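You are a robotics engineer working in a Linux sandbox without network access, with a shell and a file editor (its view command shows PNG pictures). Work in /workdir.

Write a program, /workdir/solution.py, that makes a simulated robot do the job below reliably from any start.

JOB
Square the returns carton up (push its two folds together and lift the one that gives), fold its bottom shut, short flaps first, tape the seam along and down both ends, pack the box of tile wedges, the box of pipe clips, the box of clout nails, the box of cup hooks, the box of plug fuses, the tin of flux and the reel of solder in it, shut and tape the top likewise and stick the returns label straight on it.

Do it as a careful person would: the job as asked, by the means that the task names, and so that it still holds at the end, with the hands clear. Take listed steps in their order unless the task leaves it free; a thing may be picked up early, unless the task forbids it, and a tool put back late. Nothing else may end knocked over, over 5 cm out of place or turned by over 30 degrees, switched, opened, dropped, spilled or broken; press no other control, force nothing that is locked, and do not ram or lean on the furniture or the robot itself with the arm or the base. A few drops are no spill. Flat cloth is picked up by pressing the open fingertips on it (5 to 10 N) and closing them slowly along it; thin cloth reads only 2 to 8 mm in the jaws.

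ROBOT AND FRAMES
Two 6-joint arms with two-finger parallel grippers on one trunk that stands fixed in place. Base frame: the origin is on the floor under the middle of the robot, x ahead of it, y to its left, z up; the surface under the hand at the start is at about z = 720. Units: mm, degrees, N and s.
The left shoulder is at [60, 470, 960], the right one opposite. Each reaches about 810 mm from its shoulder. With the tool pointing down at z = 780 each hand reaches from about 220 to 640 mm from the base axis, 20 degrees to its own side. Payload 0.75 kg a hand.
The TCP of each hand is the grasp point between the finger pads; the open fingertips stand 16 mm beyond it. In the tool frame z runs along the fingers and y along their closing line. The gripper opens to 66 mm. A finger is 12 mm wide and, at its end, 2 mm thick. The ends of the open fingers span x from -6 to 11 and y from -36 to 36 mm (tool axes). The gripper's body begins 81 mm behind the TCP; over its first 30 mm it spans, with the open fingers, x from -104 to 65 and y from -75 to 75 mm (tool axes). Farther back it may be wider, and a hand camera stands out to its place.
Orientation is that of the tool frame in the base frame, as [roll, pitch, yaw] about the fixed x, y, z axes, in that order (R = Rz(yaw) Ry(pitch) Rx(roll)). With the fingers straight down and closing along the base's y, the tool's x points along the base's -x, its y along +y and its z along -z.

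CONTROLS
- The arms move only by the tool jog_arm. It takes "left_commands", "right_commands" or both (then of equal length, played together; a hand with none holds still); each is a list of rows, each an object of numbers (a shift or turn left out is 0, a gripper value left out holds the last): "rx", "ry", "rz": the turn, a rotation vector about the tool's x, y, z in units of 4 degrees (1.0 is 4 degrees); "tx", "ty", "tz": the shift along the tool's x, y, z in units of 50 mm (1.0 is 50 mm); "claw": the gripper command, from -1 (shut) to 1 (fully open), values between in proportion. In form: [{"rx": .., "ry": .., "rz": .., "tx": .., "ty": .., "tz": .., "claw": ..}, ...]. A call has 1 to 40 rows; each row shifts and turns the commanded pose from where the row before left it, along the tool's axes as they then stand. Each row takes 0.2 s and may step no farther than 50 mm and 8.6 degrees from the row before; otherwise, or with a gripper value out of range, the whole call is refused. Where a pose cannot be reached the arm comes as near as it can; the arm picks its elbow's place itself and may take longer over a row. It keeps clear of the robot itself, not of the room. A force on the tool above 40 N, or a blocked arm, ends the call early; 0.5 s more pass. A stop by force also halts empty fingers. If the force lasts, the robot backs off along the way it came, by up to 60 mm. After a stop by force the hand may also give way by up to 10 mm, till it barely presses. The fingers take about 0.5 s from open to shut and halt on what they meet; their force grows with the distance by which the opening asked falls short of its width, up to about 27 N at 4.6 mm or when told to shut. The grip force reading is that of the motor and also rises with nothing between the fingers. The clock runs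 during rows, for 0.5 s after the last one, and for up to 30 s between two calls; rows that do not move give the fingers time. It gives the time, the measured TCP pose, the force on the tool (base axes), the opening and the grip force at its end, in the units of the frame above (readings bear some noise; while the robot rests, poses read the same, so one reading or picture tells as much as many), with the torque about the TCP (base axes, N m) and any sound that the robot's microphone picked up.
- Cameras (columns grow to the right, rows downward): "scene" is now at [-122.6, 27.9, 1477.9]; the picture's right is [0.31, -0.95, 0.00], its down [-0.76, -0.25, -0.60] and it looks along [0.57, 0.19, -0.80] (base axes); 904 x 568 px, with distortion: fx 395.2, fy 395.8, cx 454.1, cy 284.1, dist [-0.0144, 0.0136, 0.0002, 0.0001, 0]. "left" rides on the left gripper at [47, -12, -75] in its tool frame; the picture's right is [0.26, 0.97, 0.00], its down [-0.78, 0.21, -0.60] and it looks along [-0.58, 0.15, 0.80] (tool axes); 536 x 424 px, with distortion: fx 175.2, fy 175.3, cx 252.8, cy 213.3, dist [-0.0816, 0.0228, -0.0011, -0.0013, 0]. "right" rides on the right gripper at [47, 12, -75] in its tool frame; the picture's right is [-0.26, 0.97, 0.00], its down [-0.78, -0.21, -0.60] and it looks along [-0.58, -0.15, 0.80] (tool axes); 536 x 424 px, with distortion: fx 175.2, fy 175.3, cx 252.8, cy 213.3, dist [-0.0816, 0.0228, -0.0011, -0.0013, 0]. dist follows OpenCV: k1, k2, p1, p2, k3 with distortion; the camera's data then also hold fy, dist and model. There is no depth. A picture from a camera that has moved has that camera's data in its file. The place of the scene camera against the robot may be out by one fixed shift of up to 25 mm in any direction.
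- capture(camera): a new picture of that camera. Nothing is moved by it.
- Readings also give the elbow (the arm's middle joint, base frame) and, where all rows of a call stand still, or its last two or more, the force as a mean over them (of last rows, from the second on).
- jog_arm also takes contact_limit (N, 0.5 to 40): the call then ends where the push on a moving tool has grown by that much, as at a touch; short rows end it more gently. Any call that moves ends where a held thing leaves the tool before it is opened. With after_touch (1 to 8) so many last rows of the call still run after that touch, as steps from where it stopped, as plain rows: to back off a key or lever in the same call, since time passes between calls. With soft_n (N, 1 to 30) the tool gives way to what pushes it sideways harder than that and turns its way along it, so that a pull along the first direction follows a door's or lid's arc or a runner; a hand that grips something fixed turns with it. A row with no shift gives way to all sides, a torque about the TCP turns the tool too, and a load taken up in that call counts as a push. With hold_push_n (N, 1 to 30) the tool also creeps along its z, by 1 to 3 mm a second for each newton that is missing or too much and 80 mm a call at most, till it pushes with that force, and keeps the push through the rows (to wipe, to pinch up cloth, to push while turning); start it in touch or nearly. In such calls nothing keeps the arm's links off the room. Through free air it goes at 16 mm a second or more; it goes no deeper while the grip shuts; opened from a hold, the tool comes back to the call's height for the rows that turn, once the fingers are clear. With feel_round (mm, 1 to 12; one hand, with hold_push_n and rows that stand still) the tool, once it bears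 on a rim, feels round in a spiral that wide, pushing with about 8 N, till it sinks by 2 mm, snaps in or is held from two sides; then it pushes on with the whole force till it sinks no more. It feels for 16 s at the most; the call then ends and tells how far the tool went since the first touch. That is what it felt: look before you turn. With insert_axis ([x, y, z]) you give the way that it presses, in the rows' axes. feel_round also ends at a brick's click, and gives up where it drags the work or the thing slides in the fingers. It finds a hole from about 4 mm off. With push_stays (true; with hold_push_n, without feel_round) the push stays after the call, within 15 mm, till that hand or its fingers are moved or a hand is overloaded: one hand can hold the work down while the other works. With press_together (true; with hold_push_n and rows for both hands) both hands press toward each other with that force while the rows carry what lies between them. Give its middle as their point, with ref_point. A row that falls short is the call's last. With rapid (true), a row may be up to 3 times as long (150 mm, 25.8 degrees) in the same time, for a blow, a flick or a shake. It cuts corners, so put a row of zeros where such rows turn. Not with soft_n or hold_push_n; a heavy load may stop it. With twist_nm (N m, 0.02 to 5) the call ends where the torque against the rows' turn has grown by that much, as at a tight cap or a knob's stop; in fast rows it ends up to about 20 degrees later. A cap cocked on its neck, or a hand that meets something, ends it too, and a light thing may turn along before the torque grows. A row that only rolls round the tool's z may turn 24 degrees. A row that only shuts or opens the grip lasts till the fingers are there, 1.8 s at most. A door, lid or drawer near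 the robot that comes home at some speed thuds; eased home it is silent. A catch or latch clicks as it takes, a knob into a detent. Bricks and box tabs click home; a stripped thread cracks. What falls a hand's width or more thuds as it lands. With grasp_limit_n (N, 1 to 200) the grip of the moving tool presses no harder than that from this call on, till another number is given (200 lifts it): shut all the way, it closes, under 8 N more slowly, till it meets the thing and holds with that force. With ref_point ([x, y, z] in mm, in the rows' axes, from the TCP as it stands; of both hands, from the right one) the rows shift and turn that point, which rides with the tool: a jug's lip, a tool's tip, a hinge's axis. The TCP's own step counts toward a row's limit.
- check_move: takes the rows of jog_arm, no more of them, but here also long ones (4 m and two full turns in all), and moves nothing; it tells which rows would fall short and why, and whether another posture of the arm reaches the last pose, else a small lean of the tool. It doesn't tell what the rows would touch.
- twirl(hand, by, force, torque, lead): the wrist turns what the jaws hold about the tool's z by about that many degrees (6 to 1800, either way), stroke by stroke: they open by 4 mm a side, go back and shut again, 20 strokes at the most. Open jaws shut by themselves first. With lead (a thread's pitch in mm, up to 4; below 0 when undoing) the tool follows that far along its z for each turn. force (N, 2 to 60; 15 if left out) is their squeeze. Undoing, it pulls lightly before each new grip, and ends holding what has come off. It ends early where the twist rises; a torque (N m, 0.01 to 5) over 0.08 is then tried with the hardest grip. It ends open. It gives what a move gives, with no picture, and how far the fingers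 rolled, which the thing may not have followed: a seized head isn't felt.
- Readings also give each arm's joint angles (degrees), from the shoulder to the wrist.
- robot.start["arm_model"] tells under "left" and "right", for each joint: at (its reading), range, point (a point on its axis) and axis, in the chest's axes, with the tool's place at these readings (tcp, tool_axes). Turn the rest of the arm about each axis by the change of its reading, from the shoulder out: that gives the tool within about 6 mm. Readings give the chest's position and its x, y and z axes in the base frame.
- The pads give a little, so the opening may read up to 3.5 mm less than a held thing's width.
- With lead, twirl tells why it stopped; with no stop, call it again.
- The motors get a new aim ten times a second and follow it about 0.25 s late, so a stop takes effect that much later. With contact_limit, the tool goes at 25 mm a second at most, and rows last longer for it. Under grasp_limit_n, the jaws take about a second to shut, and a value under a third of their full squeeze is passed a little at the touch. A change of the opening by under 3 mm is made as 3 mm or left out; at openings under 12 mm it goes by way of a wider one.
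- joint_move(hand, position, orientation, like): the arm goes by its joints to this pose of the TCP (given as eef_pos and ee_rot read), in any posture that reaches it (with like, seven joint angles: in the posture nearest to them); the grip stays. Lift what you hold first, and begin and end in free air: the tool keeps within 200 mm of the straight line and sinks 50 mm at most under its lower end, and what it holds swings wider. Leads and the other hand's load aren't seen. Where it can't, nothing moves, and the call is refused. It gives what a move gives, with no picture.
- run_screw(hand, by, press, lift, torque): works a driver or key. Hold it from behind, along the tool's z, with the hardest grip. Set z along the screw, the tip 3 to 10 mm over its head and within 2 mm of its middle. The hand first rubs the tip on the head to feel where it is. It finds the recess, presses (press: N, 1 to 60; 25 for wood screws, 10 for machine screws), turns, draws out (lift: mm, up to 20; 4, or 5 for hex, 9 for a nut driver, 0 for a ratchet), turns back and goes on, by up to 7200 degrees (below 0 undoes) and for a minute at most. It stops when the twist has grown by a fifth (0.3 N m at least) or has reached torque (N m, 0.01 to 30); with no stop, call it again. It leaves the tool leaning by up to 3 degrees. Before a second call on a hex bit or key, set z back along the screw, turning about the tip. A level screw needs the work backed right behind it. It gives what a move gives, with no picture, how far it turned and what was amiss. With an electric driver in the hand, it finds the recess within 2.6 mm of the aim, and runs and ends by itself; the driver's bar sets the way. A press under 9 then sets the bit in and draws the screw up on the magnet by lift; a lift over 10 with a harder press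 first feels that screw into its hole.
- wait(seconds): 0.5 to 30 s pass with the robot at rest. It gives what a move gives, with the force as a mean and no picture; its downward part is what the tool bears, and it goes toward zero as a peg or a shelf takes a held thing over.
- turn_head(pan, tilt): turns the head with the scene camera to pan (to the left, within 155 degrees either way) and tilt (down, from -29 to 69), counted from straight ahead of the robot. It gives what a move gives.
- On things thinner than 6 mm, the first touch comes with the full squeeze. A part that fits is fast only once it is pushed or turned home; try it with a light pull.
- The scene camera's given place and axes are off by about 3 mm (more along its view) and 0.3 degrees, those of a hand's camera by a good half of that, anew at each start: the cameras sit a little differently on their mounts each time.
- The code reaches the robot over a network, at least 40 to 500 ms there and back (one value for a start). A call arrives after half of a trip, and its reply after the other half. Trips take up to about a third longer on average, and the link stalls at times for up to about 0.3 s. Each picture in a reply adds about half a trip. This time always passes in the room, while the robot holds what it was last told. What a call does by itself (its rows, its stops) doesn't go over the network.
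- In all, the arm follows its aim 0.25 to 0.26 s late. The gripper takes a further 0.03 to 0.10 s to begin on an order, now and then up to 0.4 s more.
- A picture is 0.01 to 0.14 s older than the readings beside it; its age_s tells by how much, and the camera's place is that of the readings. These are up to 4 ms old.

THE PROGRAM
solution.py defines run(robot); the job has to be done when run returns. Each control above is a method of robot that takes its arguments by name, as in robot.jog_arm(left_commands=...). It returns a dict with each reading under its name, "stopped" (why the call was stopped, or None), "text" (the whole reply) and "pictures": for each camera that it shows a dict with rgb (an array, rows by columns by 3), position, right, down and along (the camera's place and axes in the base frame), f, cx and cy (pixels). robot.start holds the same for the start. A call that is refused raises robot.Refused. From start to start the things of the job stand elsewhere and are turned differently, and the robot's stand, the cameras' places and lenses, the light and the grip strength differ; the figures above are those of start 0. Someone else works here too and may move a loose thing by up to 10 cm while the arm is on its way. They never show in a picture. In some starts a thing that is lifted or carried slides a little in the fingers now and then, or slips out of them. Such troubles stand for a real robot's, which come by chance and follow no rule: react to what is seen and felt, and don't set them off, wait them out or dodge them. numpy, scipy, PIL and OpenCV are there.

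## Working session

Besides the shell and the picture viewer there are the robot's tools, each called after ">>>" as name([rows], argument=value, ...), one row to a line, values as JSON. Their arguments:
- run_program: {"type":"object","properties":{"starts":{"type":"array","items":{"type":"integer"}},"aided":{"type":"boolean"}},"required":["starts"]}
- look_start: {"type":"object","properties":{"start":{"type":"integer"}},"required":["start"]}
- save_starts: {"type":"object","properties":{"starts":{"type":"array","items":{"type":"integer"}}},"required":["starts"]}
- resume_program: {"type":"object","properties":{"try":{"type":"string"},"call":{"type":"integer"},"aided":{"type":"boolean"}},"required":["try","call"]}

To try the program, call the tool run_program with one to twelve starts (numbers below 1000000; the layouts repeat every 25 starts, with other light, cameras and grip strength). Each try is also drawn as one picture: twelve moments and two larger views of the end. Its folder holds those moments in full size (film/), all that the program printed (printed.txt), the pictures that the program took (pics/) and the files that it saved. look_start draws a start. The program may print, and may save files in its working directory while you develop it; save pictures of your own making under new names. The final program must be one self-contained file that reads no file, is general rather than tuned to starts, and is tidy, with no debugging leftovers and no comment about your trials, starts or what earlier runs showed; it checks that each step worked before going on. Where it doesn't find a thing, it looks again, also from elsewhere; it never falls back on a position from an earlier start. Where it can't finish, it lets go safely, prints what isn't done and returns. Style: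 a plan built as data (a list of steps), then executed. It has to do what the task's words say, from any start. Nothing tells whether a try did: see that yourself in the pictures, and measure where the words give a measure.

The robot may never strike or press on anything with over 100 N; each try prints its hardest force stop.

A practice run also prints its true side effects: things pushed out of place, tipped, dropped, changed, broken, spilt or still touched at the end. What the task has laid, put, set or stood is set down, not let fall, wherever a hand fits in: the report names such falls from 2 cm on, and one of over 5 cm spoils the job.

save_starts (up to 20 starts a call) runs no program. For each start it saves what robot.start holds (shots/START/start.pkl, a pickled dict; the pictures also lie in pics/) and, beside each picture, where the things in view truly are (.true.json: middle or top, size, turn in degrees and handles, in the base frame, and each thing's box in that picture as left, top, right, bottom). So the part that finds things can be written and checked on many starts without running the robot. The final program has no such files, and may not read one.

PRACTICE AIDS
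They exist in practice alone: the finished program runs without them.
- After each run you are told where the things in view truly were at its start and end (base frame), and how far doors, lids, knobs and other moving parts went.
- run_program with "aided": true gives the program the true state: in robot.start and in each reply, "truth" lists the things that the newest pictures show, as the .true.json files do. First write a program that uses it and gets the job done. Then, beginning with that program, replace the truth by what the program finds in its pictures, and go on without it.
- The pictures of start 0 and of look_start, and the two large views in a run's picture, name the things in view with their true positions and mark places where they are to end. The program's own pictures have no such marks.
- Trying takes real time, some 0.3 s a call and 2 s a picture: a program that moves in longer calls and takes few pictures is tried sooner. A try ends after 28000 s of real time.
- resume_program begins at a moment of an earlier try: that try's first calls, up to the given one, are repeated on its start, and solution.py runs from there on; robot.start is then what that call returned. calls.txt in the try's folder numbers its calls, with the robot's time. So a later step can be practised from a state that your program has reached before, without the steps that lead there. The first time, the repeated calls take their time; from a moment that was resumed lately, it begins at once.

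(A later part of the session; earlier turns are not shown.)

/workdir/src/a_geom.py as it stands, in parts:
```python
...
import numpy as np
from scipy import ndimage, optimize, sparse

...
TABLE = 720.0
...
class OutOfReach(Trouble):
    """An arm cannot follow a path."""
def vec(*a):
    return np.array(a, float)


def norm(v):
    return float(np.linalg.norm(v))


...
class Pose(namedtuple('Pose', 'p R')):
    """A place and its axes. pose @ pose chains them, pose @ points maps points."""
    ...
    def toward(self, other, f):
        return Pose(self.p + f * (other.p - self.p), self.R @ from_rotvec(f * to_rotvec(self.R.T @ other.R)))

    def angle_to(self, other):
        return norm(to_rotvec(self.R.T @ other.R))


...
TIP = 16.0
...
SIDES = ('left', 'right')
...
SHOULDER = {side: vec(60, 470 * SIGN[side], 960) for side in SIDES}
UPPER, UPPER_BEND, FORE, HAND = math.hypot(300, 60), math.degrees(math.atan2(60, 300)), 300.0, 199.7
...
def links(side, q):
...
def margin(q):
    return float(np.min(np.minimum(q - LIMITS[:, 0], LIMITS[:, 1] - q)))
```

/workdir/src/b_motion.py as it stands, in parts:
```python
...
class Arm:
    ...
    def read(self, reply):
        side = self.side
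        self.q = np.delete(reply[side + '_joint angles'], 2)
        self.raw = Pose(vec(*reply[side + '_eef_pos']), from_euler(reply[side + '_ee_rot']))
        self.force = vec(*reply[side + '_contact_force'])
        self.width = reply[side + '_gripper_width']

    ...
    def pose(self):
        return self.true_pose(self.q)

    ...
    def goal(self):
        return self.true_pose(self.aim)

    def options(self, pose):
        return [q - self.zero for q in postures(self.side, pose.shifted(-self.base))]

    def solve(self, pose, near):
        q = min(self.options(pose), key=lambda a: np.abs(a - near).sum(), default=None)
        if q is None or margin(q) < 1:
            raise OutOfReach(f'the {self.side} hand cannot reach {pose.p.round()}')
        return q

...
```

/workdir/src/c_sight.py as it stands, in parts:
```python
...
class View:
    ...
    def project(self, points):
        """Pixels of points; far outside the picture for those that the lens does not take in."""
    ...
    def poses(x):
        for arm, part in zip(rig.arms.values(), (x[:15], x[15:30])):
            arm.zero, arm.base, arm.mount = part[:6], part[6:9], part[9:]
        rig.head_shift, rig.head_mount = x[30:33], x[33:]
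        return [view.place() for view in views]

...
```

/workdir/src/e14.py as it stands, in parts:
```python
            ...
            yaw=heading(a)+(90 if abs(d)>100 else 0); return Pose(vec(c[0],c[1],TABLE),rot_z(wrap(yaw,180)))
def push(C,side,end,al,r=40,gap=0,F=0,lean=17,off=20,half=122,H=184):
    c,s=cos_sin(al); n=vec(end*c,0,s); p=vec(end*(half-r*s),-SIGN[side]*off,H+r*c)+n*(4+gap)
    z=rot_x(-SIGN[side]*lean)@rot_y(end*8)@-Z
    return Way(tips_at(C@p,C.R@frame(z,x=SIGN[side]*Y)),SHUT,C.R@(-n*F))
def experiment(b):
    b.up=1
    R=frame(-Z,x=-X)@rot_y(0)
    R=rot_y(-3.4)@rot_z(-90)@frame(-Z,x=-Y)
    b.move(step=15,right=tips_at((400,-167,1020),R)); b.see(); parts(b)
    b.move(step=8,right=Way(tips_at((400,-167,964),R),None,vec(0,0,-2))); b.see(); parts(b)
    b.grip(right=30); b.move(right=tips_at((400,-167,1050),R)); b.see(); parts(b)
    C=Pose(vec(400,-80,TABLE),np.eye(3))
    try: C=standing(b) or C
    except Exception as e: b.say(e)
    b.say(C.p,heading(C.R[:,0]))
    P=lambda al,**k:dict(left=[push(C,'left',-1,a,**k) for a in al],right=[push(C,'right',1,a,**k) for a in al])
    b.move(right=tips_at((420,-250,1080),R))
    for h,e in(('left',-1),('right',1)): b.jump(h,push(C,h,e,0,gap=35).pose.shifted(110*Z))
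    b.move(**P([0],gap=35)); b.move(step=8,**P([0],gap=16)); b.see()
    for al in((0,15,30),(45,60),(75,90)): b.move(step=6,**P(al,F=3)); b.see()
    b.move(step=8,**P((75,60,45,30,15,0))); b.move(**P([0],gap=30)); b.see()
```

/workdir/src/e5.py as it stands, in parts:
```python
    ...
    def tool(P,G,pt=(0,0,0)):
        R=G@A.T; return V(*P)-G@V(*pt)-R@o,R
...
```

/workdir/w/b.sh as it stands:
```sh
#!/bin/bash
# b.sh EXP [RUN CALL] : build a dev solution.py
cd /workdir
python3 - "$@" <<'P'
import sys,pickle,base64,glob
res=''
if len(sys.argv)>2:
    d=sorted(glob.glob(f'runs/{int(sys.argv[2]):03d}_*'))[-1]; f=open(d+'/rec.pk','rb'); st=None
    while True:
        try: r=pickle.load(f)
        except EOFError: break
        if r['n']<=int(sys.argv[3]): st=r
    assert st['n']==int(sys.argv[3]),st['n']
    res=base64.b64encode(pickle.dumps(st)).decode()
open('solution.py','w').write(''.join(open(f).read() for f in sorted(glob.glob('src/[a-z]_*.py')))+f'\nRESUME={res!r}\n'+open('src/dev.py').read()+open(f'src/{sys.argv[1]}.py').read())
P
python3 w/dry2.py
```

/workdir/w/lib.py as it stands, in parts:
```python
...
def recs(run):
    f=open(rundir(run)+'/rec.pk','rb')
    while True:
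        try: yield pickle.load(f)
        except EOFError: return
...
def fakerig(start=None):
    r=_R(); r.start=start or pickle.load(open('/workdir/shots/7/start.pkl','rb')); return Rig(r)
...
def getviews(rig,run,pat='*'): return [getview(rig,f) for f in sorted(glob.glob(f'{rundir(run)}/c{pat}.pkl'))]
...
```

```bash
cd /workdir; cat src/e13.py src/e12.py src/e9.py; cat w/lg.sh w/z.py w/lib.py w/dry2.py; cat src/c_sight.py
```

```text
def carton(b):
    t=b.T['returns carton']; return Pose(vec(*t['centre'][:2],TABLE),rot_z(t['yaw']+90))
def stop(K,th,F=0,gap=0,up=0,pitch=0):
    c,s=cos_sin(th); d=np.interp(th,(30,65,92),(-3,6,28)); tilt=np.interp(th,(60,92),(26,45))
    p=vec(0,120-max(d,0)*c+2+4*s*(th>30)+gap,4+d*s+up) if th>30 else vec(0,122+gap,1+up)
    return Way(tips_at(K@p,K.R@rot_x(-tilt)@rot_y(-pitch)@DOWN),SHUT,K.R@vec(0,-F,-2*(th<30 and F>0)))
def vee(K,th,Fy=0,Fz=0,gap=0,up=0,pitch=0,tau=20):
    c,s=cos_sin(th); top=11+170*s; lap=min(66*cos_sin(tau)[1],top-1)
    y=-120-170*c-3.5*s+lap*min(c/s,cos_sin(tau+5)[1]/cos_sin(tau+5)[0])*min(1,th/9)**2
    R=K.R@rot_x(tau)@rot_y(-pitch)@DOWN
    return Way(tips_at(K@(0,y-gap,top-lap+up)+33*R[:,1],R),OPEN,K.R@vec(0,Fy,-Fz))

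def parts(b):
    for n,t in b.T.items():
        if t['seen']==b.n and 'flap' in n: b.say('     ',n[15:],I_(t['pivot']),t['axis'],t['now'])
def experiment(b):
    K=carton(b)
    b.move(step=10,right=[vee(K,t,1,4,pitch=15) for t in(127,120,110,100,90)]+[vee(K,90,0,0,0,5,pitch=15),vee(K,90,0,0,40,25,pitch=15),vee(K,90,0,0,80,60,pitch=15)]); b.see()
    b.call('wait',seconds=5); b.see()
    K=carton(b); th=180-b.T['returns carton back wall']['now']; y=-170*cos_sin(th)[0]
    def P(x,z,p,yaw=0,dy=0): return tips_at(K@(rot_z(yaw)@vec(x,y,z)+dy*Y),K.R@rot_z(yaw)@frame(rot_y(p)@X,x=-Y))
    b.jump('right',P(-170,260,15)); b.move(right=P(-165,180,15)); b.see('right'); b.move(step=10,right=P(-107,172,15)); b.see('right'); b.grip(right=SHUT); b.see()
    h=lambda a:244*cos_sin(a)[1]+176*cos_sin(a)[0]
    b.move(step=15,right=[P(-107+194*a/90,h(a)+12,15+a*60/90,0,-a) for a in(10,20,30,45)]); b.see(); parts(b)
    b.move(step=15,right=[P(-107+194*a/90,315,15+a*60/90,-(a-45),-a) for a in(60,75,90)]); b.see(); parts(b)
    b.move(step=15,right=[P(87,315,75,a,-90) for a in(-60,-90)]); b.see(); parts(b)
def carton(b):
    t=b.T['returns carton']; return Pose(vec(*t['centre'][:2],TABLE),rot_z(t['yaw']+90))
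def stop(K,th,F=0,gap=0,up=0,pitch=0):
    c,s=cos_sin(th); d=np.interp(th,(30,65,92),(-3,6,28)); tilt=np.interp(th,(60,92),(26,45))
    p=vec(0,120-max(d,0)*c+2+4*s*(th>30)+gap,4+d*s+up) if th>30 else vec(0,122+gap,1+up)
    return Way(tips_at(K@p,K.R@rot_x(-tilt)@rot_y(-pitch)@DOWN),SHUT,K.R@vec(0,-F,-2*(th<30 and F>0)))
def vee(K,th,Fy=0,Fz=0,gap=0,up=0,pitch=0,tau=20):
    c,s=cos_sin(th); top=11+170*s; lap=min(66*cos_sin(tau)[1],top-1)
    y=-120-170*c-3.5*s+lap*min(c/s,cos_sin(tau+5)[1]/cos_sin(tau+5)[0])*min(1,th/9)**2
    R=K.R@rot_x(tau)@rot_y(-pitch)@DOWN
    return Way(tips_at(K@(0,y-gap,top-lap+up)+33*R[:,1],R),OPEN,K.R@vec(0,Fy,-Fz))
def experiment(b):
    b.jump('left',Pose(vec(330,350,950),DOWN)); b.jump('right',Pose(vec(330,-450,950),DOWN))
    b.call('turn_head',pan=-10,tilt=50); b.grip(left=SHUT); b.see()
    b.T.setdefault('returns carton',dict(centre=[390,-75,722],yaw=-90,seen=0))
    K=carton(b); b.move(left=stop(K,2,0,10,60),right=vee(K,2,0,0,10,60))
    b.move(step=10,left=[stop(K,2,0,8,12),stop(K,2,0,8,1)],right=[vee(K,2,0,0,8,12),vee(K,2,0,0,8,1)])
    b.move(step=5,left=[stop(K,2),stop(K,2,22)],right=[vee(K,2),vee(K,2,22,1)])
    b.move(step=4,left=[stop(K,2,22)],right=[vee(K,4,22,0,0,5),vee(K,9,22,0,0,8)]); b.see()
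    f=lambda t:max(4,3/cos_sin(t)[1]); g=lambda t:np.interp(t,(10,50,80,92,110),(1,2,3,8,8))
    for ths in((12,15,20,25,30,40,50),(60,70,80,86,92)):
        b.move(step=10,turn=3,left=[stop(K,t,f(t)*(t<85)) for t in ths],right=[vee(K,t,f(t),g(t),pitch=t/6) for t in ths]); b.see()
    b.move(step=15,left=[stop(K,92,0,25,30),stop(K,92,0,120,150)]); b.see()
    b.move(left=Pose(vec(330,350,950),DOWN))
    for hold in(10,0):
        b.move(step=10,right=[vee(K,t,2,7,pitch=15) for t in(92,100,110,120,127,133)]); b.see()
        if hold: b.call('wait',seconds=hold); b.see()
        b.move(step=10,right=[vee(K,t,1,4,pitch=15) for t in(127,120,110,100,90,80)]+[vee(K,t,0,0,5,5,pitch=15) for t in(70,60)]); b.see()
ROLLER=vec(235,-34,0)
def gun_at(p,e,T=180):
    c,s=cos_sin(e); t=rot_z(T)@X; u=-(t*c+Z*s); v=-t*s+Z*c; R=np.column_stack([u,v,np.cross(u,v)])
    return Pose(vec(*p)-R@ROLLER,R)
def lookat(b,side,P,z,d,x=Z):
    z=unit(z); cam=vec(-.58,.15*SIGN[side],.8); cam=unit(cam+vec(-.3,0,-.2))
    R=frame(z,x=x)@frame(cam,x=X).T
    return Pose(vec(*P)-z*d-R@vec(47,-12*SIGN[side],-75),R)
def experiment(b):
    b.jump('left',Pose(vec(330,350,950),DOWN)); b.jump('right',Pose(vec(330,-450,950),DOWN))
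    b.call('turn_head',pan=-15,tilt=50)
    G0=Pose(vec(332,-548,749),rot_z(5)); HOLD=tips_at((60,0,-22),rot_y(-32)@DOWN)
    P=G0@HOLD
    b.move(right=Way(P.shifted(80*Z),50)); b.move(step=15,right=P); b.grip(right=SHUT)
    W=lambda pose,F=0: Way(pose@HOLD,None,vec(0,0,4.5-F))
    b.move(step=15,right=[W(G0),W(G0.shifted(150*Z))]); b.see()
    b.move(right=W(gun_at((450,-60,850),70))); b.see()
    b.jump('left',Pose(vec(430,60,815),frame((0.1,-.9,-.4),x=-Z))); b.see('left')
    top=732+12; x=440
    for e,F,dwell in((70,8,1),(70,16,3),(50,10,3),(90,14,3),(110,10,3),(122,8,3)):
        b.say('e',e,F)
        b.move(right=W(gun_at((x,-60,top+12),e)))
        b.move(step=5,right=[W(gun_at((x,-60,top),e),F)]); b.call('wait',seconds=dwell); b.see('left')
        b.move(step=3,right=[W(gun_at((x-25,-60,top),e),F)])
        b.move(step=5,right=[W(gun_at((x-30,-60,top+15),e),0)]); b.see('left')
    b.see()
#!/bin/bash
R=$(ls -dt /workdir/runs/* | head -1); [ -n "$1" ] && R=$(ls -d /workdir/runs/$(printf %03d $1)_* | tail -1)
sed -E 's/ (bbf|btf|fbf|ftf|lbf|ltf|rbf|rtf)=-?[01]\b//g; s/ w0//g; s/ r[01] / /g; s/ t0//; s/  +/ /g' $R/log.txt | cut -c1-${W:-200}; tail -3 $R/printed.txt | cut -c1-300
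# z.py RUN cols px width point|gun pats... : upright zoomed views -> w/m.jpg
exec(open('/workdir/w/lib.py').read())
def zoom(v,P,width,px,g=0.7):
    d=unit(P-v.pose.p); r=unit(np.cross(d,Z)); dn=np.cross(d,r); a=np.linspace(-width/2,width/2,px)[:,None]
    im=sample(v.rgb,v.project(grid(P,a*r,a*dn)),cv2.INTER_CUBIC)[:,:,::-1]; im=(255*(im/255.)**g).astype(np.uint8).copy()
    cv2.putText(im,f'{v.n}{v.camera[0]}',(3,14),0,0.5,(0,255,255),1); return im
if __name__=='__main__':
    run,cols,px,width,pt=int(sys.argv[1]),int(sys.argv[2]),int(sys.argv[3]),float(sys.argv[4]),sys.argv[5]; rig=fakerig(); ims=[]
    for pat in sys.argv[6:]:
        for v in getviews(rig,run,'%03d_*'%int(pat) if pat.isdigit() else pat):
            if pt.startswith('gun'):
                P=rig.right.true_pose(v.joints['right'])@tips_at((60,0,-22),rot_y(-32)@DOWN).inverse()@(225,-24,0)
            elif pt in SIDES: P=rig.arms[pt].true_pose(v.joints[pt])@(0,0,16)
            else: P=vec(*map(float,pt.split(',')))
            ims.append(zoom(v,P,width,px))
    tile(ims,cols)
import glob,pickle,sys,os
for f in sorted(glob.glob('/workdir/src/[a-z]_*.py')): exec(open(f).read())
np.set_printoptions(linewidth=200,suppress=True,precision=2)
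def rundir(run): return run if isinstance(run,str) else sorted(glob.glob(f'/workdir/runs/{int(run):03d}_*'))[-1]
def recs(run):
    f=open(rundir(run)+'/rec.pk','rb')
    while True:
        try: yield pickle.load(f)
        except EOFError: return
class _R: pass
def fakerig(start=None):
    r=_R(); r.start=start or pickle.load(open('/workdir/shots/7/start.pkl','rb')); return Rig(r)
def getview(rig,f):
    x=pickle.load(open(f,'rb'))
    for a in rig.arms.values(): a.read(x['read'])
    if 'cal' in x and not getattr(rig,'own',0): rig.left.zero,rig.left.base,rig.left.mount,rig.right.zero,rig.right.base,rig.right.mount,rig.head_shift,rig.head_mount=x['cal']
    v=View(rig,f[:-4].split('_')[-1],x['pic']); v.truth={t['name']:t for t in x['truth'] or []}; v.n=int(os.path.basename(f)[1:].split('_')[0]); v.read=x['read']; return v
def getviews(rig,run,pat='*'): return [getview(rig,f) for f in sorted(glob.glob(f'{rundir(run)}/c{pat}.pkl'))]
def tile(ims,cols,f='/workdir/w/m.jpg'):
    H=max(i.shape[0] for i in ims); W=max(i.shape[1] for i in ims); ims=[cv2.copyMakeBorder(i,0,H-i.shape[0],0,W-i.shape[1],0) for i in ims]
    while len(ims)%cols: ims.append(ims[0]*0)
    im=np.vstack([np.hstack(ims[i:i+cols]) for i in range(0,len(ims),cols)]); cv2.imwrite(f,im); print(im.shape)
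# dry run against a perfect kinematic robot
import os,pickle,numpy as np,base64
os.makedirs('/workdir/w/dry',exist_ok=True); src=open('/workdir/solution.py').read(); os.chdir('/workdir/w/dry')
if os.path.exists('rec.pk'): os.remove('rec.pk')
G={'__name__':'sol'}; exec(src,G); g=type('g',(),G)
S=pickle.load(open('/workdir/shots/7/start.pkl','rb'))
class Fake:
    class Refused(Exception): pass
    def __init__(s):
        s.start=S; s.st={k:v for k,v in S.items() if k!='pictures'}
        s.P={h:G['Pose'](np.array(S[h+'_eef_pos']),G['from_euler'](S[h+'_ee_rot'])) for h in('left','right')}
        if G['RESUME']:
            st=pickle.loads(base64.b64decode(G['RESUME'])); s.st=dict(st['last']); s.P={h:G['Pose'](*st['arms'][h]['sent'][1]) for h in s.P}
        s.st={k:v for k,v in s.st.items() if 'out of reach' not in k}
    def put(s,h,P,like=None):
        q0=np.delete(like or s.st[h+'_joint angles'],2); q=min(G['postures'](h,P),key=lambda x:np.abs(x-q0).sum())
        s.P[h]=P; s.st=dict(s.st,**{h+'_eef_pos':list(P.p),h+'_ee_rot':G['to_euler'](P.R),h+'_joint angles':list(np.insert(q,2,0))},stopped=None,text='')
    def jog_arm(s,**k):
        for h in('left','right'):
            for r in k.get(h+'_commands') or []:
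                t=50*np.array([r.get(a,0) for a in('tx','ty','tz')]); v=4*np.array([r.get(a,0) for a in('rx','ry','rz')]); s.put(h,s.P[h]@G['Pose'](t,G['from_rotvec'](v)))
        return s.st
    def joint_move(s,hand,position,orientation,like=None): s.put(hand,G['Pose'](np.array(position),G['from_euler'](orientation)),like); return s.st
    def capture(s,camera): return {'pictures':{camera:{}},'truth':[]}
    def __getattr__(s,n): return lambda **k:s.st
G['run'](Fake()); t=open('log.txt').read()
print('\n'.join(t.split('\n')[-16:]) if 'Traceback' in t or 'File' in t or 'TROUBLE' in t else 'dry ok')


# ---------------------------------------------------------------- pictures

class View:
    """A picture with its camera. The pose follows the rig's present calibration."""

    def __init__(self, rig, camera, picture):
        self.rig, self.camera, self.rgb = rig, camera, np.asarray(picture['rgb'])
        self.matrix = np.array([[picture['f'], 0, picture['cx']], [0, picture.get('fy', picture['f']), picture['cy']],
                                [0, 0, 1]])
        self.dist = np.array(picture.get('dist', np.zeros(5)), float)
        self.joints = {side: arm.q for side, arm in rig.arms.items()}
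        self.given = Pose(vec(*picture['position']), frame(picture['along'], x=picture['right']))
        if camera in SIDES:
            self.given = rig.arms[camera].raw.inverse() @ self.given
        self.place()

    def place(self):
        if self.camera in SIDES:
            arm = self.rig.arms[self.camera]
            self.pose = arm.true_pose(self.joints[self.camera]) @ self.given @ nudge(arm.mount)
        else:
            self.pose = (self.given @ nudge(self.rig.head_mount)).shifted(self.rig.head_shift)
        return self.pose

    def project(self, points):
        """Pixels of points; far outside the picture for those that the lens does not take in."""
        local = self.pose.local(points)
        depth = np.maximum(local[..., 2], 1e-3)
        x, y = local[..., 0] / depth, local[..., 1] / depth
        k1, k2, p1, p2, k3 = self.dist
        r = np.minimum(x * x + y * y, 30)
        g = 1 + r * (k1 + r * (k2 + r * k3))
        u = self.matrix[0, 0] * (x * g + 2 * p1 * x * y + p2 * (r + 2 * x * x)) + self.matrix[0, 2]
        v = self.matrix[1, 1] * (y * g + p1 * (r + 2 * y * y) + 2 * p2 * x * y) + self.matrix[1, 2]
        return np.where((r < 6)[..., None], np.stack([u, v], -1), -999.0)

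    def rays(self, pixels):
        flat = np.asarray(pixels, float).reshape(-1, 1, 2)
        n = cv2.undistortPointsIter(flat, self.matrix, self.dist, None, None, (3, 30, 1e-6)).reshape(-1, 2)
        d = np.column_stack([n, np.ones(len(n))]) @ self.pose.R.T
        return (d / np.linalg.norm(d, axis=1)[:, None]).reshape(np.shape(pixels)[:-1] + (3,))

    def on_level(self, pixels, z):
        d = self.rays(pixels)
        return self.pose.p + d * ((z - self.pose.p[2]) / d[..., 2])[..., None]


def nudge(six):
    return Pose(six[:3], from_rotvec(six[3:]))


def sample(image, pixels, how=cv2.INTER_LINEAR):
    """Values of an image at pixels of any layout; 0 outside it."""
    shape = pixels.shape[:-1]
    flat = pixels.reshape(-1, 2).astype(np.float32)
    count = len(flat)
    flat = np.pad(flat, ((0, -count % 1024), (0, 0))).reshape(-1, 1024, 2)
    values = cv2.remap(image, flat[..., 0], flat[..., 1], how)
    return values.reshape(-1, *image.shape[2:])[:count].reshape(shape + image.shape[2:])


def grid(origin, across, down):
    """Points of a plane as a picture: across and down are the offsets of its columns and rows."""
    return origin + across[None] + down[:, None]


# ---------------------------------------------------------------- self-calibration

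def upright_features(view, usable):
    """SIFT features of the picture redrawn on level and upright planes: world directions and descriptors."""
    grey = (255 * (cv2.cvtColor(view.rgb, cv2.COLOR_RGB2GRAY) / 255) ** 0.7).astype(np.uint8)
    span = np.linspace(-1.15, 1.15, 560)[:, None]
    planes = [grid(vec(0, 0, 745), np.arange(560, -720, -0.9)[:, None] * Y, np.arange(820, 150, -0.9)[:, None] * X),
              grid(vec(780, 0, 860), -span * 400 * Y, -span * 400 * Z)]
    planes += [grid(view.pose.p + 1000 * d, span * 1000 * np.cross(d, Z), -span * 1000 * Z) for d in (X, Y, -Y, -X)]
    sift, found = cv2.SIFT_create(contrastThreshold=0.012), {}
    for i, plane in enumerate(planes):
        pixels = view.project(plane)
        mask = cv2.erode(sample(usable, pixels, cv2.INTER_NEAREST), np.ones((7, 7), np.uint8))
        if mask.mean() < 0.03:
            continue
        x, y, w, h = cv2.boundingRect(mask)
        box = np.s_[y:y + h, x:x + w]
        image = sample(grey, pixels[box], cv2.INTER_CUBIC)
        keys = {k.pt: k for k in sift.detect(image, mask[box]) if 2.5 < k.size < 30}
        keys = sorted(keys.values(), key=lambda k: -k.response)[:700]
        if len(keys) < 5:
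            continue
        for key in keys:
            key.angle = 0
        keys, marks = sift.compute(image, keys)
        at = np.array([k.pt for k in keys])
        toward = plane[y, x] + at[:, :1] * (plane[0, 1] - plane[0, 0]) + at[:, 1:] * (plane[1, 0] - plane[0, 0])
        toward = view.pose.local(toward)
        found[i] = toward / np.linalg.norm(toward, axis=1)[:, None], np.sqrt(marks / marks.sum(1)[:, None])
    return found


def match_features(first, second):
    """Pairs of directions, each in its camera's axes, that show the same spot."""
    pairs = [np.zeros((0, 2, 3))]
    for plane in first.keys() & second.keys():
        (a, marks_a), (b, marks_b) = first[plane], second[plane]
        apart = np.sqrt(np.maximum(2 - 2 * marks_a @ marks_b.T, 0))
        best, nearest = apart.argmin(1), np.partition(apart, 1, axis=1)
        good = (nearest[:, 0] < np.minimum(0.8 * nearest[:, 1], 0.45)) & (apart.argmin(0)[best] == np.arange(len(a)))
        pairs.append(np.stack([a[good], b[best[good]]], 1))
    return np.concatenate(pairs)


def free_of_fingers(views):
    """Where a hand camera's pictures are not always dark."""
    light = np.percentile([v.rgb.max(2) for v in views], 85, axis=0)
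    return 1 - cv2.dilate((light < 0.72 * np.percentile(light, 60)).astype(np.uint8), np.ones((9, 9), np.uint8))


def find_matches(views):
    usable = {side: free_of_fingers([v for v in views if v.camera == side]) for side in SIDES}
    features = [upright_features(v, usable.get(v.camera, np.ones(v.rgb.shape[:2], np.uint8))) for v in views]
    pairs = [(i, j, match_features(features[i], features[j])) for i, j in itertools.combinations(range(len(views)), 2)
             if views[i].camera in SIDES or views[j].camera in SIDES]
    return [pair for pair in pairs if len(pair[2]) >= 8]


ARM_DOUBT = [1, 0.5, 0.5, 3, 3, 3] + [1.5] * 3 + [1.2] * 3 + [0.15] * 3
HEAD_DOUBT = [15] * 3 + [2.5] * 3 + [0.25] * 3


def calibrate(rig, views, matches):
    """Finds the joints' zero errors and the cameras' places that make all matched rays meet.

    Returns the number of matches that fit."""
    doubt = vec(*ARM_DOUBT, *ARM_DOUBT, *HEAD_DOUBT)
    first, second = (np.concatenate([[m[k]] * len(m[2]) for m in matches]) for k in (0, 1))
    pairs = np.concatenate([m[2] for m in matches])
    columns = np.hstack([first[:, None] * 6 + np.arange(6), second[:, None] * 6 + np.arange(6)]).ravel()

    def poses(x):
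        for arm, part in zip(rig.arms.values(), (x[:15], x[15:30])):
            arm.zero, arm.base, arm.mount = part[:6], part[6:9], part[9:]
        rig.head_shift, rig.head_mount = x[30:33], x[33:]
        return [view.place() for view in views]

    x = np.zeros(len(doubt))
    for scale in np.radians([4, 3, 2, 1.5, 1, 0.7, 0.5, 0.4, 0.3, 0.25, 0.2, 0.2, 0.15, 0.15, 0.15, 0.15]):
        now = poses(x)
        slopes = np.array([np.concatenate([[*(b.p - a.p), *np.radians(to_rotvec(b.R @ a.R.T))]
                                           for a, b in zip(now, poses(x + 0.05 * e))]) for e in np.eye(len(x))]).T / 0.05
        places, axes = np.array([p.p for p in now]), np.array([p.R for p in now])
        a, b = np.einsum('nij,nj->ni', axes[first], pairs[:, 0]), np.einsum('nij,nj->ni', axes[second], pairs[:, 1])
        line = places[second] - places[first]
        la, lb, ab = np.cross(line, a), np.cross(line, b), np.cross(a, b)
        size = np.sqrt((la ** 2).sum(1) + (lb ** 2).sum(1))[:, None]
        error = (ab * line).sum(1) / size[:, 0]
        by_line = (ab - (np.cross(a, la) + np.cross(b, lb)) * error[:, None] / size) / size
        rows = np.hstack([-by_line, -np.cross(a, lb) / size, by_line, np.cross(b, la) / size])
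        rows = sparse.csr_matrix((rows.ravel(), columns, np.arange(0, rows.size + 1, 12)),
                                 shape=(len(error), 6 * len(views))) @ slopes
        weight = 0.3 / (scale * (1 + (error / scale) ** 2)) ** 2
        x = x - np.linalg.solve(rows.T @ (rows * weight[:, None]) + np.diag(doubt ** -2),
                                rows.T @ (weight * error) + x / doubt ** 2)
    poses(x)
    return int((np.abs(error) < math.radians(0.3)).sum())
```

View /workdir/start0/pics/000_scene.png

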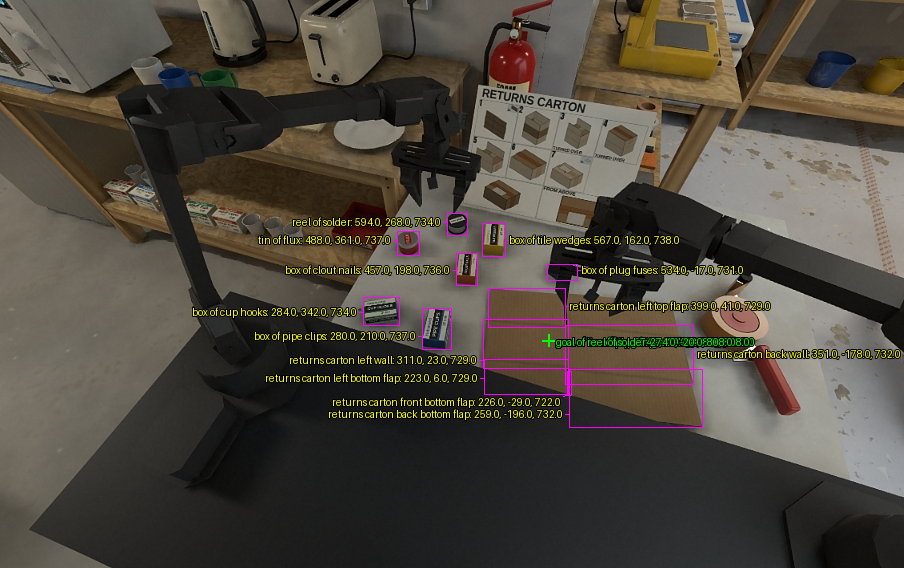

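```bash
cd /workdir; sed -i 's/pose.shifted(110\*Z))/pose.shifted(45*Z))/' src/e14.py; w/b.sh e14 29 38
```

```text
   [42s]
43 grip R 397,-166,979 e -2,1,-1 r0 F 5,3,-1 w2
44  R 397,-166,1079 e -2,1,13 r2 F 5,3,-1 w2
   [45s]
[400. -80. 720.] 0.0
46  R 415,-253,1108 e -4,-3,12 r1 F 5,3,-1 w2
47 jump L 236,-97,1014 e 0,-2,10 r1 F 1,-1,0 w0
Traceback (most recent call last):
  File "<string>", line 566, in run
  File "<string>", line 608, in experiment
  File "<string>", line 553, in jump
  File "<string>", line 278, in jump
sol.OutOfReach: the right hand cannot reach [ 563.  -65. 1004.]

   [48s]
```

```bash
cd /workdir; python3 - <<'P'
exec(open('w/lib.py').read())
r=list(recs(29))[-1]
for n,t in r['T'].items():
    if 'carton' in n: print(n,{k:v for k,v in t.items() if k not in('name','box','seen')})
P
sed -i 's/lean=17,off=20/lean=38,off=20/' src/e14.py; w/b.sh e14 29 38
```

```text
returns carton {'centre': [400.0, -121.0, 887.0], 'size': [240.0, 101.0, 4.0], 'yaw': 179.0, 'tilt': 73, 'foot_top_z': [831.0, 944.0]}
returns carton inside {'top': [403.0, -190.0, 956.0], 'size': [228.0, 158.0], 'yaw': 179.0}
returns carton back bottom flap {'centre': [400.0, -259.0, 1030.0], 'handles': [[363.0, -249.0, 1065.0]], 'moves': 'turns', 'axis': [-1.0, 0.02, 0.06], 'pivot': [397.0, -271.0, 988.0], 'now': -1.7, 'shut_open': [90.0, 0.0]}
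returns carton back wall {'centre': [393.0, -286.0, 940.0], 'moves': 'turns', 'axis': [0.07, 0.3, 0.95], 'pivot': [274.0, -282.0, 947.0], 'now': 92.4, 'shut_open': [90.0, 0.0]}
returns carton back top flap {'centre': [481.0, -72.0, 895.0], 'handles': [[515.0, -72.0, 895.0]], 'moves': 'turns', 'axis': [0.0, 1.0, 0.0], 'pivot': [437.0, -72.0, 895.0], 'now': 0.0, 'shut_open': [90.0, 0.0]}
returns carton front bottom flap {'centre': [407.0, -94.0, 977.0], 'handles': [[448.0, -85.0, 1008.0]], 'moves': 'turns', 'axis': [1.0, -0.02, -0.06], 'pivot': [404.0, -106.0, 936.0], 'now': 1.2, 'shut_open': [90.0, 0.0]}
returns carton left wall {'centre': [508.0, -103.0, 908.0], 'moves': 'turns', 'axis': [-0.16, 0.25, 0.95], 'pivot': [561.0, -164.0, 933.0], 'now': 87.6, 'shut_open': [90.0, 0.0]}
returns carton right bottom flap {'centre': [281.0, -174.0, 1007.0], 'handles': [[285.0, -137.0, 1032.0]], 'moves': 'turns', 'axis': [0.04, 0.95, -0.3], 'pivot': [278.0, -187.0, 966.0], 'now': -0.0, 'shut_open': [90.0, 0.0]}
returns carton left top flap {'centre': [480.0, 55.0, 833.0], 'handles': [[515.0, 55.0, 833.0]], 'moves': 'turns', 'axis': [0.0, 0.0, -1.0], 'pivot': [437.0, 55.0, 833.0], 'now': 0.0, 'shut_open': [90.0, 0.0]}
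returns carton left bottom flap {'centre': [524.0, -179.0, 992.0], 'handles': [[526.0, -195.0, 1033.0]], 'moves': 'turns', 'axis': [-0.04, -0.95, 0.3], 'pivot': [522.0, -192.0, 950.0], 'now': -0.0, 'shut_open': [90.0, 0.0]}
returns carton right wall {'centre': [275.0, -201.0, 921.0], 'moves': 'turns', 'axis': [0.07, 0.3, 0.95], 'pivot': [281.0, -120.0, 896.0], 'now': 87.6, 'shut_open': [90.0, 0.0]}
returns carton right top flap {'centre': [477.0, -198.0, 808.0], 'handles': [[512.0, -198.0, 808.0]], 'moves': 'turns', 'axis': [0.0, 0.05, 1.0], 'pivot': [434.0, -199.0, 808.0], 'now': -0.0, 'shut_open': [90.0, 0.0]}
   [42s]
43 grip R 397,-166,979 e -2,1,-1 r0 F 5,3,-1 w2
44  R 397,-166,1079 e -2,1,13 r2 F 5,3,-1 w2
   [45s]
[400. -80. 720.] 0.0
46  R 415,-253,1108 e -4,-3,12 r1 F 5,3,-1 w2
47 jump L 236,-95,1013 e -1,-4,11 r2 F 1,-1,0 w0
Traceback (most recent call last):
  File "<string>", line 566, in run
  File "<string>", line 608, in experiment
  File "<string>", line 553, in jump
  File "<string>", line 278, in jump
sol.OutOfReach: the right hand cannot reach [ 563.  -70. 1001.]

   [48s]
```

```bash
cd /workdir; sed -i 's/(400,-167/(350,-167/g; s/vec(400,-80,TABLE)/vec(350,-80,TABLE)/; s/lean=38,off=20/lean=30,off=20/; s/rot_y(end\*8)/rot_y(end*3)/' src/e14.py; w/b.sh e14 29 38
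```

```text
dry ok
```

>>> resume_program(try="runs/029_start7", call=38, aided=true)

```text
start 7: the program ran to its end; ended at 105 s after 22 calls; force stops 0; side effects: none; picture: runs/030_start7/film.png
truly, at the start (base frame, mm): returns carton middle [390.0, -75.0, 722.0], turned -90.0 degrees; box of tile wedges middle [391.0, 173.0, 738.0], turned -16.0 degrees; returns carton inside top [345.0, -75.0, 808.0], turned -90.0 degrees; box of pipe clips middle [247.0, 144.0, 737.0], turned -10.0 degrees; box of clout nails middle [556.0, 247.0, 736.0], turned 45.0 degrees; box of cup hooks middle [244.0, 295.0, 734.0], turned -54.0 degrees; box of plug fuses middle [572.0, -89.0, 731.0], turned -177.0 degrees; tin of flux middle [621.0, 72.0, 737.0], turned -66.0 degrees; reel of solder middle [452.0, 312.0, 734.0], turned -78.0 degrees; returns label middle [615.0, -395.0, 795.0], turned -90.0 degrees; returns carton front bottom flap middle [296.0, -75.0, 722.0], turned to 0.0 degrees (shut 90.0, open 0.0); returns carton left bottom flap middle [300.0, -40.0, 729.0], turned to 0.0 degrees (shut 90.0, open 0.0); returns carton left wall middle [390.0, -40.0, 729.0], turned to 2.0 degrees (shut 90.0, open 0.0); returns carton back bottom flap middle [296.0, -245.0, 732.0], turned to 0.0 degrees (shut 90.0, open 0.0); returns carton back wall middle [390.0, -245.0, 732.0], turned to 178.0 degrees (shut 90.0, open 0.0); returns carton left top flap middle [480.0, -40.0, 729.0], turned to 0.0 degrees (shut 90.0, open 0.0)
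truly, at the end (base frame, mm): returns carton middle [306.0, -93.0, 856.0], turned -140.0 degrees; box of tile wedges middle [393.0, 177.0, 738.0], turned -15.0 degrees; box of pipe clips middle [247.0, 144.0, 737.0], turned -10.0 degrees; box of cup hooks middle [244.0, 295.0, 734.0], turned -54.0 degrees; box of plug fuses middle [572.0, -89.0, 731.0], turned -177.0 degrees; tin of flux middle [621.0, 72.0, 737.0], turned -66.0 degrees; reel of solder middle [452.0, 312.0, 734.0], turned -78.0 degrees; returns label middle [615.0, -395.0, 795.0], turned -90.0 degrees; returns carton left bottom flap middle [425.0, -99.0, 946.0], turned to 0.9 degrees (shut 90.0, open 0.0); returns carton front bottom flap middle [305.0, -93.0, 950.0], turned to -0.8 degrees (shut 90.0, open 0.0); returns carton left wall middle [426.0, -98.0, 856.0], turned to 66.9 degrees (shut 90.0, open 0.0); returns carton right bottom flap middle [238.0, -253.0, 946.0], turned to -0.0 degrees (shut 90.0, open 0.0); returns carton right wall middle [238.0, -253.0, 856.0], turned to 66.9 degrees (shut 90.0, open 0.0); returns carton left top flap middle [426.0, -98.0, 767.0], turned to -0.0 degrees (shut 90.0, open 0.0); returns carton front top flap middle [306.0, -93.0, 763.0], turned to 0.5 degrees (shut 90.0, open 0.0); returns carton back bottom flap middle [358.0, -259.0, 950.0], turned to -0.4 degrees (shut 90.0, open 0.0)
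truly, parts that move: returns carton front bottom flap turns from 90 (shut) to 0 (open) degrees: 0 at the start, -0.9 to 1.5 on the way, -0.8 at the end; returns carton left bottom flap turns from 90 (shut) to 0 (open) degrees: 0 at the start, 0 to 7.7 on the way, 0.9 at the end; returns carton left wall turns from 90 (shut) to 0 (open) degrees: 2 at the start, 2 to 94 on the way, 66.9 at the end; returns carton back bottom flap turns from 90 (shut) to 0 (open) degrees: 0 at the start, -4.8 to 1 on the way, -0.4 at the end; returns carton back wall turns from 90 (shut) to 0 (open) degrees: 178 at the start, 45 to 178 on the way, 91.6 at the end; returns carton left top flap turns from 90 (shut) to 0 (open) degrees: 0 at the start, 0 to 0 on the way, -0 at the end; returns carton right wall turns from 90 (shut) to 0 (open) degrees: 135 at the start, 66.9 to 135 on the way, 66.9 at the end; returns carton right bottom flap turns from 90 (shut) to 0 (open) degrees: -0 at the start, -0 to -0 on the way, -0 at the end
```

```bash
cd /workdir; w/lg.sh; python3 w/z.py 30 4 320 520 350,-100,900 '*scene'
```

```text
39 R 348,-168,1034 e -1,-1,-2 F 3,4,0 w2
 [40s] C 360,2,908 y180 t86 bbf=-2 bw=92 lw=88 rw=88
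 back bottom flap 353,-169,969 [-1.0, 0.0, -0.02] -2.4
 front bottom flap 359,5,958 [1.0, 0.0, 0.02] 1.2
 right bottom flap 234,-82,958 [0.04, 1.0, -0.06] -0.0
 left bottom flap 478,-83,962 [-0.04, -1.0, 0.06] -0.0
41 R 349,-168,977 e 0,-1,-3 F 0,-1,2 w2
 [42s] C 360,4,858 y-180 t89 bw=92 lw=88 rw=88
 back bottom flap 354,-169,911 [-1.0, 0.0, -0.01] -0.4
 front bottom flap 360,5,909 [1.0, 0.0, 0.01] 1.2
 right bottom flap 235,-82,905 [0.03, 1.0, -0.02] -0.0
 left bottom flap 479,-82,908 [-0.03, -1.0, 0.02] -0.0
43 grip R 349,-168,975 e 0,-1,-5 F -1,-2,0 w30
44 R 348,-168,1066 e -1,-1,0 F 1,1,-2 w30
 [45s] C 362,3,856 y180 t90 bw=92 lw=88 rw=88
 back bottom flap 355,-171,907 [-1.0, 0.0, 0.0] -0.4
 front bottom flap 362,3,907 [1.0, 0.0, 0.0] 1.2
 right bottom flap 237,-83,903 [0.04, 1.0, 0.0] -0.0
 left bottom flap 481,-84,903 [-0.04, -1.0, 0.0] -0.0
[362. -84. 720.] 0.0
46 R 421,-253,1097 e 2,-3,1 F -3,-3,-2 w30
47 jump L 196,-97,1003 e -4,-1,0 F -1,5,-1
48 jump R 526,-73,1003 e 2,-1,0 F -7,-4,-1 w30
49 L 198,-97,959 e -2,-1,1 F 0,0,2 R 526,-74,958 e 2,-2,0 F 9,5,1
50 L 216,-96,959 e -3,0,1 F -1,5,0 R 505,-71,958 e 0,1,0 F 7,5,0
 [51s] C 288,-72,856 y-150 t90 lw=87 rw=87
52 L 265,-91,952 e 10,5,-2 F -4,5,0 R 463,-68,952 e -5,4,-2 F 7,4,1
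 [53s] C 307,-81,856 y-145 t90 lbf=3 lw=74 rw=74
54 L 272,-95,940 e 0,1,-1 F -6,6,2 R 455,-73,952 e 2,-1,11 F 8,2,8
 [55s] C 307,-90,856 y-142 t90 lbf=5 lw=69 rw=69
56 L 276,-95,920 e -3,1,-2 F -2,2,5 R 454,-73,951 e 9,-1,29 r3 F 4,-1,23
 [57s] C 309,-94,856 y-140 t90 lbf=8 lw=67 rw=67
58 L 236,-95,959 e 0,1,1 F 3,-6,0 R 488,-72,959 e 0,0,1 F -5,-4,-2
59 L 200,-96,959 e -5,0,1 F 2,-6,0 R 520,-74,959 e 2,-2,1 F -6,-4,0
 [60s] C 306,-93,856 y-140 t90 lw=67 rw=67
(640, 1280, 3)
```

View /workdir/w/m.jpg

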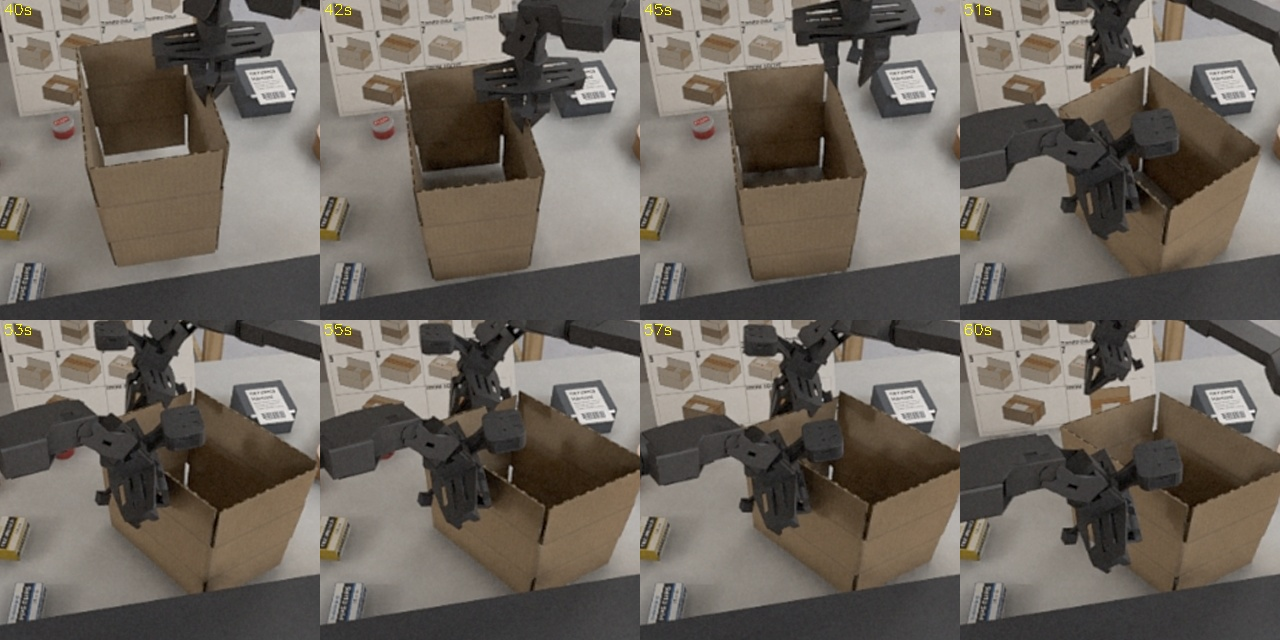

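```bash
cd /workdir
cat > src/d_space.py <<'E'


# ---------------------------------------------------------------- keeping clear

Block = namedtuple('Block', 'pose half')


def block(pose, low, high):
    """The box between two corners that are given in a pose's axes."""
    low, high = vec(*low), vec(*high)
    return Block(Pose(pose @ ((low + high) / 2), pose.R), np.abs(high - low) / 2)


def balls_on(low, high, radius=5, gap=13):
    """Balls (x, y, z, radius) that line the faces of a box."""
    ticks = [np.linspace(a + radius, b - radius, max(2, math.ceil((b - a - 2 * radius) / gap) + 1))
             for a, b in zip(low, high)]
    return np.array([[*p, radius] for p in itertools.product(*ticks) if any(c in (t[0], t[-1]) for c, t in zip(p, ticks))])


def finger_balls():
    balls = []
    for z in (14.5, 10, 4, -3, -11, -20, -30, -42, -55, -68):
        back = min(TIP - z, 61)
        inner, outer, wide = 0.087 * back, 2 + 0.41 * back, np.interp(back, (0, 61), (8.5, 30))
        radius = min((outer - inner) / 2, 6)
        across = np.linspace(radius - wide, wide - radius, math.ceil(2 * (wide - radius) / (4 + radius)) + 1)
        balls += [[x + 2.5, y, z, radius] for x in across for y in {round(inner + radius, 1), round(outer - radius, 1)}]
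    return np.array(balls)


FINGER = finger_balls()
PALM = np.vstack([balls_on((-30, -75, -104), (25, 75, -79), 7, 16), balls_on((-104, -25, -140), (-30, 25, -92), 8, 18),
                  balls_on((30, -28, -98), (65, 28, -72), 7, 16), [[0, 0, z, 36] for z in (-130, -160, -200)]])
WORLD = Pose(np.zeros(3), np.eye(3))
FURNITURE = [block(WORLD, (100, -1000, 0), (1200, 1000, TABLE)), block(WORLD, (-300, -700, 770), (175, 700, 830))]


def hand_balls(opening):
    finger = FINGER + (0, opening / 2, 0, 0)
    return np.vstack([finger, finger * (1, -1, 1, 1), PALM])


def arm_balls(side, q, opening, load=None):
    """Balls that cover an arm: the fingers, the rest of the hand, what it holds, and the links."""
    k = links(side, q)
    hand = hand_balls(opening) if load is None else np.vstack([hand_balls(opening), load])
    f = np.linspace(0, 1, 8)[:, None]
    limbs = np.vstack([k.wrist + f * (k.elbow - k.wrist), k.elbow + f[1:5] * (SHOULDER[side] - k.elbow)])
    return np.vstack([np.column_stack([k.tool @ hand[:, :3], hand[:, 3]]),
                      np.column_stack([limbs, [36, 36, 36, 36, 36, 38, 45, 52, 40, 30, 30, 30]])])


def gap_to_blocks(balls, blocks):
    if not blocks:
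        return 1000.0
    axes = np.hstack([b.pose.R for b in blocks])
    local = balls[:, :3] @ axes - np.concatenate([b.pose.p @ b.pose.R for b in blocks])
    beyond = (np.abs(local) - np.concatenate([b.half for b in blocks])).reshape(len(balls), -1, 3)
    outside = np.sqrt((np.maximum(beyond, 0) ** 2).sum(2)) + np.minimum(beyond.max(2), 0)
    return float((outside.min(1) - balls[:, 3]).min())


def gap_between(a, b):
    return float((distance.cdist(a[:, :3], b[:, :3]) - a[:, 3:] - b[:, 3]).min())


def other(side):
    return SIDES[1 - SIDES.index(side)]


def route(side, start, goal, room):
    """Joint angles to pass on a way from start to goal. room(q) tells the arm's clearance."""
    ends = min(room(start), 25) - 1, min(room(goal), 25) - 1

    def length(a, b):
        return norm((a - b) * (6, 5, 4, 2, 2, 1))

    def clear(a, b):
        fractions = np.linspace(0, 1, 2 + int(length(a, b) / 14))
        line = [links(side, q).tool.p for q in (a, b)]
        for f in sorted(fractions, key=lambda v: (v * 7.3) % 1):
            q = a + f * (b - a)
            p = links(side, q).tool.p
            need = min(25, ends[0] + length(q, start) / 8, ends[1] + length(q, goal) / 8)
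            if room(q) < need or p[2] < min(line[0][2], line[1][2]) - 40 or norm(p - line[0] - f * (line[1] - line[0])) > 170:
                return False
        return True

    if clear(start, goal):
        return [goal]
    random = np.random.default_rng(0)
    f = random.uniform(-0.1, 1.1, (900, 1)) + random.normal(0, 0.2, (900, 6))
    vias = start + f * (goal - start) + random.normal((0, -12, -8, 0, 0, 0), (20, 18, 18, 15, 25, 10), (900, 6))
    vias = sorted((q for q in vias if margin(q) > 6 and q[2] > 25), key=lambda q: length(start, q) + length(q, goal))
    out, back = [], []
    for via in vias:
        if room(via) < 30 or links(side, via).tool.p[0] < 120:
            continue
        reached, leads_on = clear(start, via), clear(via, goal)
        if reached and leads_on:
            return [via, goal]
        for pair in [(via, b) for b in back[:6]] * reached + [(a, via) for a in out[:6]] * leads_on:
            if clear(*pair):
                return [*pair, goal]
        out += [via] * reached
        back += [via] * leads_on
    raise OutOfReach(f'the {side} hand finds no free way')


Option = namedtuple('Option', 'cost poses joints room tag')


def follow(arm, poses):
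    """For each posture in which the arm can pass all poses: its joint angles along them."""
    for q in arm.options(poses[0]):
        joints = [q]
        try:
            for a, b in zip(poses, poses[1:]):
                count = math.ceil(max(norm(a.p - b.p) / 50, a.angle_to(b) / 15, 1))
                for i in range(count):
                    joints.append(arm.solve(a.toward(b, (i + 1) / count), joints[-1]))
        except OutOfReach:
            continue
        if np.abs(np.diff(joints, axis=0)).max(initial=0) < 50:
            yield np.array(joints)


def strain(joints):
    """How near a run of joint angles comes to the limits, to a straight elbow and to a straight wrist."""
    spare = min(margin(q) for q in joints)
    elbow, wrist = joints[:, 2].min() - UPPER_BEND, np.abs(joints[:, 4]).min()
    if spare < 3 or elbow < 14 or wrist < 7:
        return math.inf
    return max(0, 1 - spare / 12) + 2 * max(0, 1 - elbow / 40) + 1.5 * max(0, 1 - wrist / 22)
E
sed -i 's/^from scipy import ndimage, optimize, sparse/from scipy import ndimage, optimize, sparse\nfrom scipy.spatial import distance/' src/a_geom.py
python3 - <<'P'
exec(open('/workdir/w/lib.py').read())
import time
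print(FINGER.shape,PALM.shape)
rig=fakerig(); ims=[]
for pat in('045_*','051_*','060_*'):
    v=getviews(rig,30,pat)[0]; k=3
    im=cv2.resize(v.rgb[:,:,::-1],None,fx=k,fy=k,interpolation=cv2.INTER_CUBIC); im=(255*(im/255.)**0.6).astype(np.uint8)
    for s in SIDES:
        a=rig.arms[s]; B=arm_balls(s,v.joints[s]+a.zero,v.read[s+'_gripper_width']); B[:,:3]+=a.base
        m=np.zeros(im.shape[:2],np.uint8)
        for p,r,d in zip(v.project(B[:,:3]),B[:,3],v.pose.local(B[:,:3])[:,2]): cv2.circle(m,tuple(((p+.5)*k).astype(int)),int(r*395/d*k+1),1,-1)
        cv2.drawContours(im,cv2.findContours(m,cv2.RETR_EXTERNAL,1)[0],-1,(0,255,255),1)
    ims.append(im[250:1000,650:1930])
cv2.imwrite('/workdir/w/m.jpg',ims[1])
t=time.time()
for i in range(100): gap_to_blocks(arm_balls('left',v.joints['left'],0),FURNITURE*12)
print((time.time()-t)*10,'ms')
P
```

```text
(76, 4) (149, 4)
0.7526278495788574 ms
```

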